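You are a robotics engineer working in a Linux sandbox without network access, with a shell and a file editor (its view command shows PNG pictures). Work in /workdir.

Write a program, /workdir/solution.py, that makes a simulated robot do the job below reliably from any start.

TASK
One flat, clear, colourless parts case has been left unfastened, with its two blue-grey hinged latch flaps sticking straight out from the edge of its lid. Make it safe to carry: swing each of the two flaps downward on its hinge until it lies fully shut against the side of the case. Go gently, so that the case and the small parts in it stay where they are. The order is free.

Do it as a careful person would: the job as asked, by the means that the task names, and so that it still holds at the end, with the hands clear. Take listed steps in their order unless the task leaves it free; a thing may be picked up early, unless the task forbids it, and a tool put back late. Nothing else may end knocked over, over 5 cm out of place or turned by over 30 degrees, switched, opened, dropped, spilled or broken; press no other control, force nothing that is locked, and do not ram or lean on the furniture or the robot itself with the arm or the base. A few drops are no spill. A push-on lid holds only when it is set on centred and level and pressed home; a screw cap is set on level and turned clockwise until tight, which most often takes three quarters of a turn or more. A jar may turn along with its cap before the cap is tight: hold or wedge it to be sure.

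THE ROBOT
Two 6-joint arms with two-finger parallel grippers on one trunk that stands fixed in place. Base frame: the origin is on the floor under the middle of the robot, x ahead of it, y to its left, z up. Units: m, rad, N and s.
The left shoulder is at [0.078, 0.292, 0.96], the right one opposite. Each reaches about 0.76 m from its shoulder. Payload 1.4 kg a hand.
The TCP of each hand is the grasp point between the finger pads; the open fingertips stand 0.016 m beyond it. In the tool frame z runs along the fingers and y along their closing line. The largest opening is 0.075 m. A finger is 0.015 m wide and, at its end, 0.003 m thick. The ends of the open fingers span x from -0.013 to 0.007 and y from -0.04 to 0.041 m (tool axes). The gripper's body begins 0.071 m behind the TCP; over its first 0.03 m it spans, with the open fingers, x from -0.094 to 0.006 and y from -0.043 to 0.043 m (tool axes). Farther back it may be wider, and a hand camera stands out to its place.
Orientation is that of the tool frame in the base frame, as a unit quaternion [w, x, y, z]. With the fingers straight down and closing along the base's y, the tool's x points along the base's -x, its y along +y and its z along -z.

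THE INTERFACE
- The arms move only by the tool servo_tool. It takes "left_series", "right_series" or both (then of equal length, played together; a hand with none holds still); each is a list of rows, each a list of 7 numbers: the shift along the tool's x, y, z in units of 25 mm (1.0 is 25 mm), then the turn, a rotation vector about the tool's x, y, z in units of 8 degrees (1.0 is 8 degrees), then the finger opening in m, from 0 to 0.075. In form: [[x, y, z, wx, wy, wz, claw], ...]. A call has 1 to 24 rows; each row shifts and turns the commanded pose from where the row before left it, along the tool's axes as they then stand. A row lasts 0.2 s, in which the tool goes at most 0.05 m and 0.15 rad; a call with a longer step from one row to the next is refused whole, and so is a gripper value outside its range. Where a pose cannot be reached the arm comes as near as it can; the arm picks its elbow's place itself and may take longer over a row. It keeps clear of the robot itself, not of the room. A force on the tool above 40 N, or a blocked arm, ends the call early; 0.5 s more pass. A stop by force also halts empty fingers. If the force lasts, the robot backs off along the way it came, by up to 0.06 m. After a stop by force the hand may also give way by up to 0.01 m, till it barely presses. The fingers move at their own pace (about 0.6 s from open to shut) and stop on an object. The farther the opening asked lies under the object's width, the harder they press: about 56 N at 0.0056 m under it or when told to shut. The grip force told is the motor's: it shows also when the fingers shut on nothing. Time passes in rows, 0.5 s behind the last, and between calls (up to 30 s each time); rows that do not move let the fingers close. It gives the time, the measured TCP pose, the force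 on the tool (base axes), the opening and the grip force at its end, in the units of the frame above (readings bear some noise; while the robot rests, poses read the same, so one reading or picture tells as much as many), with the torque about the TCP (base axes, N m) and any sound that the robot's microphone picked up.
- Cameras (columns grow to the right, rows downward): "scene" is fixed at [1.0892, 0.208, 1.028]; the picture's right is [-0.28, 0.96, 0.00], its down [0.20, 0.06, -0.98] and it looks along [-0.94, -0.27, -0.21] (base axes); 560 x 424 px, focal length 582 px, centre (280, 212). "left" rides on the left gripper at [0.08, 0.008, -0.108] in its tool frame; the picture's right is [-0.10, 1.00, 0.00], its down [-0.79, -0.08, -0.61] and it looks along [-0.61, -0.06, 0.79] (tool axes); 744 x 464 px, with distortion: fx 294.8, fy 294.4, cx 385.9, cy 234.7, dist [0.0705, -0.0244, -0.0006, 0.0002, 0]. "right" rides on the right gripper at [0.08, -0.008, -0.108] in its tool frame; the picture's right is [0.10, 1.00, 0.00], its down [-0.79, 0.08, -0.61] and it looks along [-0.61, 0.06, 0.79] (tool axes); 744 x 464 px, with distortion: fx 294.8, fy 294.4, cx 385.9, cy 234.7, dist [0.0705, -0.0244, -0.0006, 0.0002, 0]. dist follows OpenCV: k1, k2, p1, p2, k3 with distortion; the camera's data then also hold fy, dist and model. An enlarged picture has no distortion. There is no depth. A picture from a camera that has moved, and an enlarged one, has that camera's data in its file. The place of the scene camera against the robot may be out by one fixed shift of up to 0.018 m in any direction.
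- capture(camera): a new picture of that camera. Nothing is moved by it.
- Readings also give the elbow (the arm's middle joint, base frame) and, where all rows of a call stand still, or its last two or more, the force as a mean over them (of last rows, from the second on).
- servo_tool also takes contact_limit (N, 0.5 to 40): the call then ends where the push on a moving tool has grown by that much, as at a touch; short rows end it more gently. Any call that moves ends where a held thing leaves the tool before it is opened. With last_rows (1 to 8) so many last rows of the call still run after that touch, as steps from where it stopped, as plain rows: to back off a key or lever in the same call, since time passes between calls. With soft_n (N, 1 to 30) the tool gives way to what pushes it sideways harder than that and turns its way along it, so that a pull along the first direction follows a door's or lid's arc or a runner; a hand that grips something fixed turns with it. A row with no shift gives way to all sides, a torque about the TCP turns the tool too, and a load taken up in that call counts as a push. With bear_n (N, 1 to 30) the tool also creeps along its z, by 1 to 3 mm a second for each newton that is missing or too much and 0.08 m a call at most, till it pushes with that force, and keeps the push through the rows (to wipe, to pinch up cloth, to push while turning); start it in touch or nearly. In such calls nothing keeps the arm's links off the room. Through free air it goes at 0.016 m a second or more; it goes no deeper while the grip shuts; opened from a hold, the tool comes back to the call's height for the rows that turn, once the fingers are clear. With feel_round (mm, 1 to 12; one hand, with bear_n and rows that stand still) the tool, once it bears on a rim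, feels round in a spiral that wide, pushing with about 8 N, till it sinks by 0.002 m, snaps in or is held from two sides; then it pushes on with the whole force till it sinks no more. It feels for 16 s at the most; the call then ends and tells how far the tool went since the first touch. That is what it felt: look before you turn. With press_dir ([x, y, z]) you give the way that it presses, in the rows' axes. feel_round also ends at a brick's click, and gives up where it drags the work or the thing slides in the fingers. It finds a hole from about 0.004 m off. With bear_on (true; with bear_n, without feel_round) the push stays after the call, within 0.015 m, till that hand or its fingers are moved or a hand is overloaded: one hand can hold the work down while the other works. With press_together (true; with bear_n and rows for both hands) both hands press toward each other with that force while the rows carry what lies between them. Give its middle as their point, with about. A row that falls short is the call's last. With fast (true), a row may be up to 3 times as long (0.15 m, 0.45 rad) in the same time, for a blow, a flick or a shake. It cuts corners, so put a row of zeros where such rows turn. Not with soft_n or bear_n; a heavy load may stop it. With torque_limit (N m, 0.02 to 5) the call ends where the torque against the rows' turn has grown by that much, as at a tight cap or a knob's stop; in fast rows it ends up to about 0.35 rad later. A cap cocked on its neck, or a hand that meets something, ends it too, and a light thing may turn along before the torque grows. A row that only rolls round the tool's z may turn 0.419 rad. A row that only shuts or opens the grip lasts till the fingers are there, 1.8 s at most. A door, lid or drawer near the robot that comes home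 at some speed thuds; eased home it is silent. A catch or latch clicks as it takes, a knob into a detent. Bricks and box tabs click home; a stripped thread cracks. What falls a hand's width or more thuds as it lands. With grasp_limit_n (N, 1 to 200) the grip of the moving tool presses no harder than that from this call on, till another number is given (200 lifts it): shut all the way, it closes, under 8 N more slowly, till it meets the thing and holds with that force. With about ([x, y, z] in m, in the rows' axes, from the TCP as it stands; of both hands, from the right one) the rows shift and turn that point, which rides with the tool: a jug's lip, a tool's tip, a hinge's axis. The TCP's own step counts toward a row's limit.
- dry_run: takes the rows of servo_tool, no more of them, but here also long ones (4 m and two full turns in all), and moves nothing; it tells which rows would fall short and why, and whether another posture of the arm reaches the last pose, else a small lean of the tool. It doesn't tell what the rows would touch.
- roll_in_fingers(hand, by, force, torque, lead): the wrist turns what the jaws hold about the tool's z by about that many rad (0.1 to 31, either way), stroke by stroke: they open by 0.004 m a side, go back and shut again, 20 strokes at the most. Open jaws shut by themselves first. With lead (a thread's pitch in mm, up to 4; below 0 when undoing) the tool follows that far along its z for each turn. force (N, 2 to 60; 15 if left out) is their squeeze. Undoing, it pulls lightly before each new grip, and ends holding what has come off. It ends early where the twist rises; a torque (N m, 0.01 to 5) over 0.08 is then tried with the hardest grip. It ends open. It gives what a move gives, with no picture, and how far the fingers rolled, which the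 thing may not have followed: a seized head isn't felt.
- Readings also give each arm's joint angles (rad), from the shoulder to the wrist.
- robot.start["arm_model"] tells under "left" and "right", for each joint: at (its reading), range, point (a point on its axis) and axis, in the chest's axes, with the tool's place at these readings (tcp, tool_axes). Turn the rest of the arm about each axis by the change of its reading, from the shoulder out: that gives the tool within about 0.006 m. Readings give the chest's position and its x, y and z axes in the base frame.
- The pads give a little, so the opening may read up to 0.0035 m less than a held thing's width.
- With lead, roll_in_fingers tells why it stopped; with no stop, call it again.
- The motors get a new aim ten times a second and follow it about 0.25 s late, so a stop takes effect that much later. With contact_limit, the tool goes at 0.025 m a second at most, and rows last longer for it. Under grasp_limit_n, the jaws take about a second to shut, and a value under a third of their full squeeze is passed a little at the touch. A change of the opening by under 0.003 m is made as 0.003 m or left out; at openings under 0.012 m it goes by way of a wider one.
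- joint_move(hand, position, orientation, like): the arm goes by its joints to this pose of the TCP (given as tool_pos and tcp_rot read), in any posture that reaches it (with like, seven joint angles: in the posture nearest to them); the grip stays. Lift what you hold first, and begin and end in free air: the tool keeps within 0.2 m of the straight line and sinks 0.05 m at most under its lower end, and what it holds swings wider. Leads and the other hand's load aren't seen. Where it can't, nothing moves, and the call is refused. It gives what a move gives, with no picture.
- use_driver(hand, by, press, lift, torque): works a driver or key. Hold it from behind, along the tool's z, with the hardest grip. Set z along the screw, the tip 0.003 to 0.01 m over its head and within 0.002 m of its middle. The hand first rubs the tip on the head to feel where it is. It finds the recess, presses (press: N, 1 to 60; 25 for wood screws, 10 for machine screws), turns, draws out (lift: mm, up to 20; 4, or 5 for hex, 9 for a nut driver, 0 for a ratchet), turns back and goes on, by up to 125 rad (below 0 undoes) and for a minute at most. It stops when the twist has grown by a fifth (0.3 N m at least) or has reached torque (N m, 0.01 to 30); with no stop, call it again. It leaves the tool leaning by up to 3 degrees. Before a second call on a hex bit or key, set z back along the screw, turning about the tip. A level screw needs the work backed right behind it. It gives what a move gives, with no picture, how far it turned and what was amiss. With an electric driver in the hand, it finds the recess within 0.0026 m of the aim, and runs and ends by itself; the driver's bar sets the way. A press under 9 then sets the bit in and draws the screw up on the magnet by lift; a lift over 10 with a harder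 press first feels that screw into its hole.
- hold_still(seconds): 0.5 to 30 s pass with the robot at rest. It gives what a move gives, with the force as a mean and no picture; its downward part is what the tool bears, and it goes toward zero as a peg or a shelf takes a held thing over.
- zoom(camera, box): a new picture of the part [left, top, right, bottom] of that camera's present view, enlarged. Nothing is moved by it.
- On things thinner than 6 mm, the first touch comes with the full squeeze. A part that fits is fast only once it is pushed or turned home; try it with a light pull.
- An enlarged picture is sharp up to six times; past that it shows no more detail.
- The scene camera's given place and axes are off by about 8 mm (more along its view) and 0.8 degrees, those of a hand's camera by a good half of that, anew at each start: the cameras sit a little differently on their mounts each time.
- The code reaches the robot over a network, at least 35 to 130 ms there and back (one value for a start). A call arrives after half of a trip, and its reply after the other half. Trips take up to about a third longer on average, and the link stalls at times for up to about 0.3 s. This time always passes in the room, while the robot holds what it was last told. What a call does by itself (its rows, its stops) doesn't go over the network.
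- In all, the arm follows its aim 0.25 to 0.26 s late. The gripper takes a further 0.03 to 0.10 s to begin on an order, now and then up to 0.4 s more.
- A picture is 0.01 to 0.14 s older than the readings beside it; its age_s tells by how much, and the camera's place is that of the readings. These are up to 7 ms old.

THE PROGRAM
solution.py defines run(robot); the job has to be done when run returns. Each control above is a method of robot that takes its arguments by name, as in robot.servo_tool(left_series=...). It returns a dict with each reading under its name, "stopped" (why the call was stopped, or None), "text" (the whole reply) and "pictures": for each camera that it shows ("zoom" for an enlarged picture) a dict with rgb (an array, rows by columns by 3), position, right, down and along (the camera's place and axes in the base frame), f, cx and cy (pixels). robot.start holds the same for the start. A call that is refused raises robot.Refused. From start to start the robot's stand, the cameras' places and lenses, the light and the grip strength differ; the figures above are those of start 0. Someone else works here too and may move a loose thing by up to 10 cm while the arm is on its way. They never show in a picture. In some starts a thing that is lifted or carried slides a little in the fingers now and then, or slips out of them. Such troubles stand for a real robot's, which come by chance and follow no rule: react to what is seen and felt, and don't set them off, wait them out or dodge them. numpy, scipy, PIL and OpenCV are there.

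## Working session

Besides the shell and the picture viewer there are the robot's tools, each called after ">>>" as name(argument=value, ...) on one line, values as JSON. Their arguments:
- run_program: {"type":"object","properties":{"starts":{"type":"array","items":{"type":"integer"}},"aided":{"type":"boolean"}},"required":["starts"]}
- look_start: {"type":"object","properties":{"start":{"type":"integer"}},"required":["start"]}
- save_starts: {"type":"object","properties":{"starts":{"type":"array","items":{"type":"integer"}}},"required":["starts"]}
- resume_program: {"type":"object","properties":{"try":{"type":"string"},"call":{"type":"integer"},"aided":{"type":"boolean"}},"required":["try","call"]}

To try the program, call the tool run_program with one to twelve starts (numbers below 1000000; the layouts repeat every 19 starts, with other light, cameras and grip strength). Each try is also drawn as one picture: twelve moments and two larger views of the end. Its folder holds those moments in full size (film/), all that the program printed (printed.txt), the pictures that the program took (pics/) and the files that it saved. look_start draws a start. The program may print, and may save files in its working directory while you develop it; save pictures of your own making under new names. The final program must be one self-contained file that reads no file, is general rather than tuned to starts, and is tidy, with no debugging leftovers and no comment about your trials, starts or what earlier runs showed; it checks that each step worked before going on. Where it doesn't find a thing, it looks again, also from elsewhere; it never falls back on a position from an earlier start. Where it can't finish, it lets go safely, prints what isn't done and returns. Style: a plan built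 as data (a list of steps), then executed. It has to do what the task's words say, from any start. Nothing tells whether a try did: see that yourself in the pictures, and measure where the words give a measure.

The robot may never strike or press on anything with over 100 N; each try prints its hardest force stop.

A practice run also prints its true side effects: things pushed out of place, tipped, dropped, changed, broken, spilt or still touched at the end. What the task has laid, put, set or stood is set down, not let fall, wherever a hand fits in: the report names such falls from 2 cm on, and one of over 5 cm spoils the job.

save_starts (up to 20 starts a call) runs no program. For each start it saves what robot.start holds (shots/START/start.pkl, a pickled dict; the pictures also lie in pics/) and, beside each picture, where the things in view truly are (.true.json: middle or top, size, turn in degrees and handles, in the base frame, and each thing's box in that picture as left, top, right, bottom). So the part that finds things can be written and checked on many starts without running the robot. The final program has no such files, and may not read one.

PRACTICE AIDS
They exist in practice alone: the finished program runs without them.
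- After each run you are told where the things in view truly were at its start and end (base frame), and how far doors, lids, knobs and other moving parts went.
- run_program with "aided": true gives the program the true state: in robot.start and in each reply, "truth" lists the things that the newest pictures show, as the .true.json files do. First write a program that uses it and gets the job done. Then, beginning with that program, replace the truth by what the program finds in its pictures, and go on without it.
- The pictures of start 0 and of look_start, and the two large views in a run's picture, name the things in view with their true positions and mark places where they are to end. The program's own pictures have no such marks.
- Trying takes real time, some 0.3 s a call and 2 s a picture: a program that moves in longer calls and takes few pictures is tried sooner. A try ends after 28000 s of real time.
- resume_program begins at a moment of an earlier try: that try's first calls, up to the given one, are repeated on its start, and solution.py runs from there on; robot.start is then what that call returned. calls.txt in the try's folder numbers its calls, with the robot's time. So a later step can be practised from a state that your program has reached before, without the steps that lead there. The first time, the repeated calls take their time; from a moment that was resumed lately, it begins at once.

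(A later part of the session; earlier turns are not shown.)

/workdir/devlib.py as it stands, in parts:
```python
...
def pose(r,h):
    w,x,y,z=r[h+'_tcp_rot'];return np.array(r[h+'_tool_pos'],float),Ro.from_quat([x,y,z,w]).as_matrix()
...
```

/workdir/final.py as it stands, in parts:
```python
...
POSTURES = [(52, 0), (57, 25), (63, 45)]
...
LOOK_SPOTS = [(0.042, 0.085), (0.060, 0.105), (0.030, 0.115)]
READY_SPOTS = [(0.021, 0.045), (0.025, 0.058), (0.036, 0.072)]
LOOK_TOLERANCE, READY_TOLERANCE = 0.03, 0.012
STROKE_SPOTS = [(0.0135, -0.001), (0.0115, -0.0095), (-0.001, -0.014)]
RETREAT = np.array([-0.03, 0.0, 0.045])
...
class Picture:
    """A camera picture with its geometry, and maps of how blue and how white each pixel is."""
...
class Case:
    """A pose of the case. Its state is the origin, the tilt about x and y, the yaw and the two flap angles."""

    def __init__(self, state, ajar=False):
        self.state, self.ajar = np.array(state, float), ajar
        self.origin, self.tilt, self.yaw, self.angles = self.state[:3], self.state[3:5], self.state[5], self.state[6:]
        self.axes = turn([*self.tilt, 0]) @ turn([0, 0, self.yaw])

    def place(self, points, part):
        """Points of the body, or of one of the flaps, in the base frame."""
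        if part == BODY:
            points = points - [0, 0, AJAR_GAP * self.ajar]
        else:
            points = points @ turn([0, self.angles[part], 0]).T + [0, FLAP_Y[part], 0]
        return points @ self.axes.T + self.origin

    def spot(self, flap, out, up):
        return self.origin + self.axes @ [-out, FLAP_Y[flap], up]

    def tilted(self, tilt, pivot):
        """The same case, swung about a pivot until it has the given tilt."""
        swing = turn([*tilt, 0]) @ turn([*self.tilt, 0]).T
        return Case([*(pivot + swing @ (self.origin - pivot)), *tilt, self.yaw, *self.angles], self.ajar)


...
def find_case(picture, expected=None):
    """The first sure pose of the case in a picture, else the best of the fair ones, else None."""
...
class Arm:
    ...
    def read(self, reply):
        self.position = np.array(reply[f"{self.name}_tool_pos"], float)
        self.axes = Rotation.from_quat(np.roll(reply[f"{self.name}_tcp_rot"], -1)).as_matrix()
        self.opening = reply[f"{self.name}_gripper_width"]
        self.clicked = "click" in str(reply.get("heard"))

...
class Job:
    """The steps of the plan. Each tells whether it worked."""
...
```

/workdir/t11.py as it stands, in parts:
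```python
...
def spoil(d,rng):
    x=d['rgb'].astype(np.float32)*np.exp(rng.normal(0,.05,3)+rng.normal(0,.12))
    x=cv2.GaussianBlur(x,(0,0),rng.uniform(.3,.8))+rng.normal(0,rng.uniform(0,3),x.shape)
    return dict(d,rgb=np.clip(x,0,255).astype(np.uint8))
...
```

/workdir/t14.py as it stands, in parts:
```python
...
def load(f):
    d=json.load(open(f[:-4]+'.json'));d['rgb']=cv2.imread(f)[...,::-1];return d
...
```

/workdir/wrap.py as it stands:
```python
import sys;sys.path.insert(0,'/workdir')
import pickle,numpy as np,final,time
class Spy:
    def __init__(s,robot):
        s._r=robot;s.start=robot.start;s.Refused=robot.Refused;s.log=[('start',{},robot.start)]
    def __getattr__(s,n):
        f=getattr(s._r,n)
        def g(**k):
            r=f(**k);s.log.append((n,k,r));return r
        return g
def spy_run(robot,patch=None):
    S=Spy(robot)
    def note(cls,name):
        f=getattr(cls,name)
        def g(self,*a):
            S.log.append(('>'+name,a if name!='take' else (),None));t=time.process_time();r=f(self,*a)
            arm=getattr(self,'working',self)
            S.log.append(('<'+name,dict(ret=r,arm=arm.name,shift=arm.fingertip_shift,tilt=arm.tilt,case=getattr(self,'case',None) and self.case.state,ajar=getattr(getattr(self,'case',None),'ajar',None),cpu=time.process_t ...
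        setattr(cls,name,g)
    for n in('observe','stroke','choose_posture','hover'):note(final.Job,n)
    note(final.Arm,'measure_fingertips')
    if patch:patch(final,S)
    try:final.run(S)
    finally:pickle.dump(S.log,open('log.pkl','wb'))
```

View /workdir/pics/strokes.png

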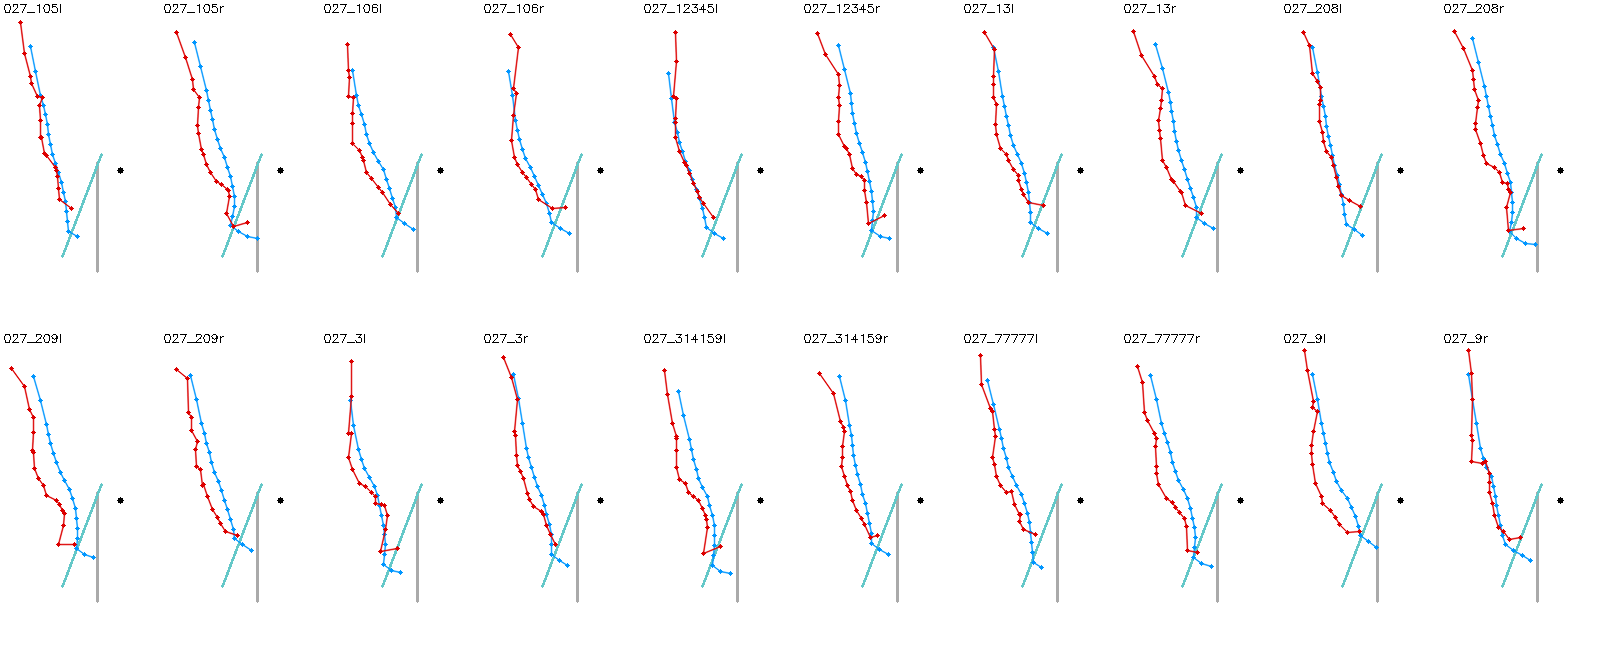

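```bash
cd /workdir && sed -i 's/READY_SPOTS = \[(0.021, 0.045), (0.025, 0.058)/READY_SPOTS = [(0.018, 0.045), (0.022, 0.058)/; s/STROKE_SPOTS = \[(0.0135, -0.001)/STROKE_SPOTS = [(0.0128, -0.001)/' final.py && grep -n "SPOTS =" final.py
cat > solution.py <<'E'
import sys;sys.path.insert(0,'/workdir')
from wrap import spy_run
import numpy as np
def patch(final,S):
    key=int(S.start['left_tool_pos'][0]*1e4+S.start['right_tool_pos'][1]*1e4)
    import os
    n=len(open('/workdir/count').read());open('/workdir/count','a').write('x')
    errs=[[(0,0,-.006),(-.005,0,0)],[(.005,0,0),(0,0,.006)],[(-.004,0,-.004),(.004,0,.004)],None,None][n%5]
    print('mode',n%5,errs)
    if errs is None:
        final.POSTURES[:]=final.POSTURES[n%5-2:];return
    push=final.Job.push;seen=set()
    def bad(self,flap):
        if flap not in seen:
            seen.add(flap);s=self.case.state.copy();s[:3]+=errs[flap];self.case=final.Case(s)
        return push(self,flap)
    final.Job.push=bad
def run(robot): spy_run(robot,patch)
E
: > count
cat > t15.py <<'E'
import sys,glob,pickle,numpy as np,final as F,time
from t11 import spoil
from devlib import pose
from multiprocessing import Pool
def one(d):
    log=pickle.load(open(d+'/log.pkl','rb'));out=[];case=None;tilt={'left':np.zeros(2),'right':np.zeros(2)};sh={};rng=np.random.default_rng(int(d.split('start')[1]))
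    for n,k,r in log:
        if n=='servo_tool':mv=r
        if n=='capture':cap=r
        if n=='<measure_fingertips':sh[k['arm']]=k['shift']
        if n=='<observe' and k['ret']:
            h=k['arm'];p,R=pose(mv,h);nose=p+R@(F.NOSE+sh[h]);P=F.Picture(spoil(cap['pictures'][h],rng));t=time.process_time()
            c=F.find_case(P,case and case.tilted(tilt[h],nose));t=time.process_time()-t;case=F.Case(k['case']);tilt[h]=k['tilt']
            out.append((c is None,c is not None and c.ajar,t,np.nan if c is None else np.degrees(abs(c.angles-case.angles).max())))
    return out
if __name__=='__main__':
    with Pool(2) as p:A=np.array(sum(p.map(one,glob.glob('runs/011_*')+glob.glob('runs/027_*')),[]),float)
    print(len(A),'none',A[:,0].sum(),'ajar',A[:,1].sum(),'cpu',A[:,2].mean(),A[:,2].max(),'angle',np.nanpercentile(A[:,3],[50,97,100]))
E
timeout 560 python t15.py
```

```text
61:LOOK_SPOTS = [(0.042, 0.085), (0.060, 0.105), (0.030, 0.115)]
62:READY_SPOTS = [(0.018, 0.045), (0.022, 0.058), (0.036, 0.072)]
64:STROKE_SPOTS = [(0.0128, -0.001), (0.0115, -0.0095), (-0.001, -0.014)]
180 none 1.0 ajar 0.0 cpu 1.0547688091944447 8.415270737 angle [0.34 3.48 8.98]
```

>>> run_program(starts=[4517,7781,40404,123456,555555], aided=true)

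```text
start 4517: the program ran to its end; ended at 78 s after 80 calls; force stops 0; side effects: none; picture: runs/028_start4517/film.png
truly, at the start (base frame, m): upper clear parts case left latch middle [0.676, 0.08, 0.797], turned to 90.0 degrees (shut 0.0, open 90.0); upper clear parts case right latch middle [0.676, -0.081, 0.797], turned to 90.0 degrees (shut 0.0, open 90.0)
truly, at the end (base frame, m): upper clear parts case left latch middle [0.683, 0.08, 0.783], turned to 0.0 degrees (shut 0.0, open 90.0); upper clear parts case right latch middle [0.683, -0.081, 0.783], turned to 0.1 degrees (shut 0.0, open 90.0); brass pinion middle [0.723, -0.115, 0.757], turned -98.0 degrees; wheel hex middle [0.725, 0.116, 0.756], turned -105.0 degrees; wheel hex middle [0.723, 0.084, 0.756], turned -113.0 degrees; brass pinion middle [0.725, -0.083, 0.757], turned -71.0 degrees; brass pinion middle [0.749, -0.1, 0.757], turned -97.0 degrees; wheel hex middle [0.749, 0.099, 0.756], turned -104.0 degrees; wheel hex middle [0.723, -0.015, 0.756], turned -80.0 degrees; wheel hex middle [0.725, 0.017, 0.756], turned -96.0 degrees
truly, parts that move: upper clear parts case left latch turns from 0 (shut) to 90 (open) degrees: 90 at the start, 0 to 90 on the way, 0 at the end; upper clear parts case right latch turns from 0 (shut) to 90 (open) degrees: 90 at the start, 0.1 to 90 on the way, 0.1 at the end; upper clear parts case lid turns from 0 (shut) to 115 (open) degrees: -0 at the start, -0 to -0 on the way, -0 at the end; servo spline turns from -60 (shut) to 60 (open) degrees: -0 at the start, -0 to -0 on the way, -0 at the end
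mode 0 [(0, 0, -0.006), (-0.005, 0, 0)]
Both flaps are shut.

start 7781: the program ran to its end; ended at 101 s after 112 calls; force stops 0; side effects: none; picture: runs/028_start7781/film.png
truly, at the start (base frame, m): upper clear parts case left latch middle [0.676, 0.03, 0.797], turned to 90.0 degrees (shut 0.0, open 90.0); upper clear parts case right latch middle [0.676, -0.131, 0.797], turned to 90.0 degrees (shut 0.0, open 90.0)
truly, at the end (base frame, m): upper clear parts case left latch middle [0.683, 0.03, 0.783], turned to 0.0 degrees (shut 0.0, open 90.0); upper clear parts case right latch middle [0.683, -0.131, 0.783], turned to -0.0 degrees (shut 0.0, open 90.0); brass pinion middle [0.723, -0.164, 0.757], turned -98.0 degrees; brass pinion middle [0.725, -0.132, 0.757], turned -71.0 degrees; brass pinion middle [0.749, -0.149, 0.757], turned -97.0 degrees; wheel hex middle [0.723, -0.065, 0.756], turned -80.0 degrees; wheel hex middle [0.725, 0.066, 0.756], turned -105.0 degrees; wheel hex middle [0.723, 0.034, 0.756], turned -113.0 degrees; wheel hex middle [0.725, -0.033, 0.756], turned -96.0 degrees; wheel hex middle [0.749, -0.05, 0.756], turned -98.0 degrees; wheel hex middle [0.749, 0.049, 0.756], turned -104.0 degrees; upper clear parts case lid middle [0.78, -0.05, 0.794], turned to -0.0 degrees (shut 0.0, open 115.0)
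truly, parts that move: upper clear parts case left latch turns from 0 (shut) to 90 (open) degrees: 90 at the start, 0 to 90 on the way, 0 at the end; upper clear parts case right latch turns from 0 (shut) to 90 (open) degrees: 90 at the start, -0 to 90 on the way, -0 at the end; upper clear parts case lid turns from 0 (shut) to 115 (open) degrees: -0 at the start, -0 to -0 on the way, -0 at the end; servo spline turns from -60 (shut) to 60 (open) degrees: -0 at the start, -0 to -0 on the way, -0 at the end
mode 3 None
Both flaps are shut.

start 40404: the program ran to its end; ended at 76 s after 81 calls; force stops 0; side effects: none; picture: runs/028_start40404/film.png
truly, at the start (base frame, m): upper clear parts case left latch middle [0.676, 0.03, 0.797], turned to 90.0 degrees (shut 0.0, open 90.0); upper clear parts case right latch middle [0.676, -0.131, 0.797], turned to 90.0 degrees (shut 0.0, open 90.0)
truly, at the end (base frame, m): upper clear parts case left latch middle [0.683, 0.03, 0.783], turned to 0.0 degrees (shut 0.0, open 90.0); upper clear parts case right latch middle [0.683, -0.131, 0.783], turned to 0.1 degrees (shut 0.0, open 90.0); brass pinion middle [0.723, -0.165, 0.757], turned -98.0 degrees; brass pinion middle [0.725, -0.133, 0.757], turned -71.0 degrees; brass pinion middle [0.749, -0.15, 0.757], turned -97.0 degrees; wheel hex middle [0.725, 0.066, 0.756], turned -105.0 degrees; wheel hex middle [0.723, -0.065, 0.756], turned -80.0 degrees; wheel hex middle [0.723, 0.034, 0.756], turned -113.0 degrees; wheel hex middle [0.725, -0.033, 0.756], turned -96.0 degrees; wheel hex middle [0.749, 0.049, 0.756], turned -104.0 degrees; wheel hex middle [0.749, -0.05, 0.756], turned -98.0 degrees; upper clear parts case lid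 middle [0.78, -0.05, 0.794], turned to -0.0 degrees (shut 0.0, open 115.0)
truly, parts that move: upper clear parts case left latch turns from 0 (shut) to 90 (open) degrees: 90 at the start, 0 to 90 on the way, 0 at the end; upper clear parts case right latch turns from 0 (shut) to 90 (open) degrees: 90 at the start, 0.1 to 90 on the way, 0.1 at the end; upper clear parts case lid turns from 0 (shut) to 115 (open) degrees: -0 at the start, -0 to -0 on the way, -0 at the end; servo spline turns from -60 (shut) to 60 (open) degrees: -0 at the start, -0 to -0 on the way, -0 at the end
mode 2 [(-0.004, 0, -0.004), (0.004, 0, 0.004)]
Both flaps are shut.

start 123456: the program ran to its end; ended at 80 s after 85 calls; force stops 0; side effects: none; picture: runs/028_start123456/film.png
truly, at the start (base frame, m): upper clear parts case left latch middle [0.676, 0.03, 0.797], turned to 90.0 degrees (shut 0.0, open 90.0); upper clear parts case right latch middle [0.676, -0.131, 0.797], turned to 90.0 degrees (shut 0.0, open 90.0)
truly, at the end (base frame, m): upper clear parts case left latch middle [0.683, 0.03, 0.783], turned to -0.0 degrees (shut 0.0, open 90.0); upper clear parts case right latch middle [0.683, -0.131, 0.783], turned to 0.1 degrees (shut 0.0, open 90.0); brass pinion middle [0.723, -0.165, 0.757], turned -98.0 degrees; brass pinion middle [0.725, -0.133, 0.757], turned -71.0 degrees; brass pinion middle [0.749, -0.15, 0.757], turned -97.0 degrees; wheel hex middle [0.723, -0.065, 0.756], turned -80.0 degrees; wheel hex middle [0.725, 0.066, 0.756], turned -105.0 degrees; wheel hex middle [0.723, 0.034, 0.756], turned -113.0 degrees; wheel hex middle [0.725, -0.033, 0.756], turned -96.0 degrees; wheel hex middle [0.749, -0.05, 0.756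], turned -98.0 degrees; wheel hex middle [0.749, 0.049, 0.756], turned -104.0 degrees; upper clear parts case lid middle [0.78, -0.05, 0.794], turned to -0.0 degrees (shut 0.0, open 115.0)
truly, parts that move: upper clear parts case left latch turns from 0 (shut) to 90 (open) degrees: 90 at the start, -0 to 90 on the way, -0 at the end; upper clear parts case right latch turns from 0 (shut) to 90 (open) degrees: 90 at the start, 0.1 to 90 on the way, 0.1 at the end; upper clear parts case lid turns from 0 (shut) to 115 (open) degrees: -0 at the start, -0 to -0 on the way, -0 at the end; servo spline turns from -60 (shut) to 60 (open) degrees: -0 at the start, -0 to -0 on the way, -0 at the end
mode 4 None
Both flaps are shut.

start 555555: the program ran to its end; ended at 73 s after 75 calls; force stops 0; side effects: none; picture: runs/028_start555555/film.png
truly, at the start (base frame, m): upper clear parts case left latch middle [0.676, 0.08, 0.797], turned to 90.0 degrees (shut 0.0, open 90.0); upper clear parts case right latch middle [0.676, -0.081, 0.797], turned to 90.0 degrees (shut 0.0, open 90.0)
truly, at the end (base frame, m): upper clear parts case left latch middle [0.684, 0.08, 0.783], turned to -0.0 degrees (shut 0.0, open 90.0); upper clear parts case right latch middle [0.684, -0.08, 0.783], turned to 0.1 degrees (shut 0.0, open 90.0); brass pinion middle [0.724, -0.115, 0.757], turned -98.0 degrees; wheel hex middle [0.727, 0.116, 0.756], turned -105.0 degrees; brass pinion middle [0.726, -0.083, 0.757], turned -71.0 degrees; wheel hex middle [0.724, 0.084, 0.756], turned -113.0 degrees; brass pinion middle [0.75, -0.1, 0.757], turned -97.0 degrees; wheel hex middle [0.75, 0.099, 0.756], turned -104.0 degrees; wheel hex middle [0.724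, -0.015, 0.756], turned -80.0 degrees; wheel hex middle [0.726, 0.017, 0.756], turned -96.0 degrees
truly, parts that move: upper clear parts case left latch turns from 0 (shut) to 90 (open) degrees: 90 at the start, -0 to 90 on the way, -0 at the end; upper clear parts case right latch turns from 0 (shut) to 90 (open) degrees: 90 at the start, 0.1 to 90 on the way, 0.1 at the end; upper clear parts case lid turns from 0 (shut) to 115 (open) degrees: -0 at the start, -0 to -0 on the way, -0 at the end; servo spline turns from -60 (shut) to 60 (open) degrees: -0 at the start, -0 to -0 on the way, -0 at the end
mode 1 [(0.005, 0, 0), (0, 0, 0.006)]
Both flaps are shut.
```

```bash
cd /workdir && python rep2.py 028
```

```text
028_start4517 [Sl 89>0 n20 11,-12 c F-9] [Sr 90>0 n23 10,-12 c F-6]  mode 0 [(0, 0, -0.006), (-0.005, 0, 0)]
Both flaps are shut.
028_start7781 Pl(57, 25) [Sl 90>15 n24 12,-15 - F-12] Pl(57, 25) [Sl 12>0 n22 9,-9 c F-12] Pl(57, 25) Pr(57, 25) [Sr 91>-0 n22 7,-10 c F-10] Pr(57, 25)  mode 3 None
Both flaps are shut.
028_start40404 [Sl 89>0 n24 11,-15 c F-13] [Sr 91>0 n20 8,-5 c F-9]  mode 2 [(-0.004, 0, -0.004), (0.004, 0, 0.004)]
Both flaps are shut.
028_start123456 Pl(63, 45) HOVERFAIL Pl(63, 45) [Sl 89>-0 n21 9,-9 c F-10] Pl(63, 45) Pr(63, 45) HOVERFAIL Pr(63, 45) [Sr 91>0 n21 9,-9 c F-8] Pr(63, 45)  mode 4 None
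Both flaps are shut.
028_start555555 [Sl 90>-0 n19 7,-5 c F-11] [Sr 90>0 n19 9,-3 c F-10]  mode 1 [(0.005, 0, 0), (0, 0, 0.006)]
Both flaps are shut.
```

```bash
cd /workdir && python - <<'E'
s=open('final.py').read()
a='''    """A pose of the case. Its state is the origin, the tilt about x and y, the yaw and the two flap angles."""
'''
b='''    """A pose of the case, with its lid down or ajar.

    Its state is the origin, the tilt about x and y, the yaw and the two flap angles.
    """
'''
assert a in s
s=s.replace(a,b)
open('final.py','w').write(s)
import ast,re
t=ast.parse(s);defs=set()
for n in t.body:
    if isinstance(n,ast.Assign):
        for tg in n.targets:
            defs|={x.id for x in ast.walk(tg) if isinstance(x,ast.Name)}
    elif isinstance(n,(ast.FunctionDef,ast.ClassDef)):
        defs.add(n.name)
        if isinstance(n,ast.ClassDef):defs|={m.name for m in n.body if isinstance(m,ast.FunctionDef)}
print('unused',[d for d in defs if len(re.findall(r'\b'+d+r'\b',s))<2])
print('undefined',{x.id for x in ast.walk(t) if isinstance(x,ast.Name) and x.id.isupper() and x.id not in defs})
E
cp final.py solution.py; rm -f count; awk 'length>120' solution.py; sed -n 18,32p solution.py; sed -n 54,72p solution.py; sed -n '/def shut_flap(/,$p' solution.py
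```

```text
unused ['run']
undefined set()
from scipy.spatial.transform import Rotation

# The case. A shut flap is a plate, a catch and a knuckle, each as (x from, x to, half width, z from, z to).
LEFT, RIGHT = FLAPS = (0, 1)
BODY = 2
FLAP_Y = (0.0805, -0.0805)
FLAP_BOXES = [(-0.0046, -0.0032, 0.0148, -0.0202, 0.0016),
              (-0.0032, -0.0001, 0.0124, -0.0162, -0.0146),
              (-0.0032, 0.0005, 0.0121, -0.0009, 0.0011)]
RIB_X, RIB_PITCH = 0.0029, 0.0228
FOOT_X, FOOT_Z = 0.0017, -0.0414
SHUT_ANGLE, DOWN_ANGLE = np.radians([8, 13])
# The gap under the lid when a flap's catch rests on top of its keeper instead of hooking under it.
AJAR_GAP = 0.0075

                (0.44, 0.18, 0.96, 30, -20), (0.56, 0.14, 0.95, 40, 0)]

# The stroke. Postures are (lean, roll): a flatter hand reaches farther, and rolls its camera off the table.
POSTURES = [(52, 0), (57, 25), (63, 45)]
INWARD_YAW = 12
SPARE_REACH, LOWEST_AIM = 0.008, -0.02
# Spots are places of the nose as (out from the hinge, above the hinge).
LOOK_SPOTS = [(0.042, 0.085), (0.060, 0.105), (0.030, 0.115)]
READY_SPOTS = [(0.018, 0.045), (0.022, 0.058), (0.036, 0.072)]
LOOK_TOLERANCE, READY_TOLERANCE = 0.03, 0.012
STROKE_SPOTS = [(0.0128, -0.001), (0.0115, -0.0095), (-0.001, -0.014)]
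RETREAT = np.array([-0.03, 0.0, 0.045])
MOST_STROKES, MOST_ROUNDS = 4, 10
# The nose turns to the next spot a little early, steps short where it may touch, and keeps off the flap's edge.
TURN_EARLY, TOUCH_HEIGHT, LOWEST_NOSE = 0.005, 0.02, -0.0145
LONG_STEP, SHORT_STEP, MOST_STEPS = 0.005, 0.002, 25
# How far the soft joints may trail their aim: inward, beyond what they did in free air, and in all.
MOST_PRESS, MOST_TRAIL = 0.009, 0.035

    def shut_flap(self, flap):
        """Looks, comes close, looks again and strokes, until a close look shows the flap shut."""
        strokes = 0
        for _ in range(MOST_ROUNDS):
            posture = self.case and self.choose_posture(flap)
            if posture is None:
                break
            if not self.hover(flap, posture, LOOK_SPOTS, LOOK_TOLERANCE):
                continue
            if self.is_shut(flap) or strokes == MOST_STROKES:
                return self.is_shut(flap)
            if self.in_reach(self.working, flap, posture) and self.hover(flap, posture, READY_SPOTS, READY_TOLERANCE):
                self.stroke(flap)
                strokes += 1
        return False

    def shut_flap_if_open(self, flap):
        return self.case is not None and (self.is_shut(flap) or self.shut_flap(flap))

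    def lid_is_down(self):
        return self.case is not None and not self.case.ajar

    def park(self):
        return all([arm.move_to_view(PARKED) for arm in self.working_first()])


Step = namedtuple("Step", "goal action arguments needed", defaults=((), False))

# A step that is needed ends the plan when it fails. Of two steps with one goal, the later has the last word.
PLAN = [Step("measure the fingertips", Job.measure_fingertips, needed=True),
        Step("find the case", Job.survey, needed=True),
        Step("shut the left flap", Job.shut_flap, (LEFT,)),
        Step("shut the right flap", Job.shut_flap, (RIGHT,)),
        Step("look the case over", Job.survey, needed=True),
        Step("shut the left flap", Job.shut_flap_if_open, (LEFT,)),
        Step("shut the right flap", Job.shut_flap_if_open, (RIGHT,)),
        Step("see the lid lie flat under its flaps", Job.lid_is_down)]
LAST_STEP = Step("take the hands clear", Job.park)


def execute(job, step):
    try:
        return step.action(job, *step.arguments)
    except job.robot.Refused as refusal:
        print(f"Refused while trying to {step.goal}: {refusal}")
        return False


def run(robot):
    job = Job(robot)
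    done = {step.goal: False for step in PLAN}
    for step in PLAN:
        done[step.goal] = execute(job, step)
        if step.needed and not done[step.goal]:
            break
    done[LAST_STEP.goal] = execute(job, LAST_STEP)
    left_over = [goal for goal, worked in done.items() if not worked]
    print("Not done: " + "; ".join(left_over) if left_over else "Both flaps are shut.")
```

>>> resume_program(try="014_start12345", call=39)

```text
start 12345: the program ran to its end; ended at 94 s after 51 calls; force stops 0; side effects: none; picture: runs/029_start12345/film.png
truly, at the start (base frame, m): upper clear parts case left latch middle [0.676, 0.08, 0.797], turned to 90.0 degrees (shut 0.0, open 90.0); upper clear parts case right latch middle [0.676, -0.08, 0.797], turned to 90.0 degrees (shut 0.0, open 90.0); brass pinion middle [0.723, -0.114, 0.757], turned -98.0 degrees; brass pinion middle [0.725, -0.082, 0.757], turned -71.0 degrees; brass pinion middle [0.749, -0.099, 0.757], turned -97.0 degrees; wheel hex middle [0.723, -0.015, 0.756], turned -80.0 degrees; wheel hex middle [0.725, 0.017, 0.756], turned -96.0 degrees; wheel hex middle [0.725, 0.116, 0.756], turned -105.0 degrees; wheel hex middle [0.723, 0.084, 0.756], turned -113.0 degrees; wheel hex middle [0.749, 0.0, 0.756], turned -98.0 degrees
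truly, at the end (base frame, m): upper clear parts case left latch middle [0.685, 0.081, 0.79], turned to 0.0 degrees (shut 0.0, open 90.0); upper clear parts case right latch middle [0.684, -0.08, 0.79], turned to 0.0 degrees (shut 0.0, open 90.0); brass pinion middle [0.724, -0.114, 0.757], turned -98.0 degrees; brass pinion middle [0.726, -0.082, 0.757], turned -71.0 degrees; wheel hex middle [0.725, 0.085, 0.756], turned -113.0 degrees; brass pinion middle [0.75, -0.099, 0.757], turned -97.0 degrees; wheel hex middle [0.751, 0.099, 0.756], turned -105.0 degrees; wheel hex middle [0.725, -0.015, 0.756], turned -80.0 degrees; wheel hex middle [0.727, 0.017, 0.756], turned -97.0 degrees
truly, parts that move: upper clear parts case left latch turns from 0 (shut) to 90 (open) degrees: 90 at the start, -0 to 90 on the way, 0 at the end; upper clear parts case right latch turns from 0 (shut) to 90 (open) degrees: 90 at the start, -0 to 90 on the way, 0 at the end; upper clear parts case lid turns from 0 (shut) to 115 (open) degrees: 2.6 at the start, 2.3 to 2.6 on the way, 2.3 at the end; servo spline turns from -60 (shut) to 60 (open) degrees: -0 at the start, -0 to -0 on the way, -0 at the end
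Not done: see the lid lie flat under its flaps
```

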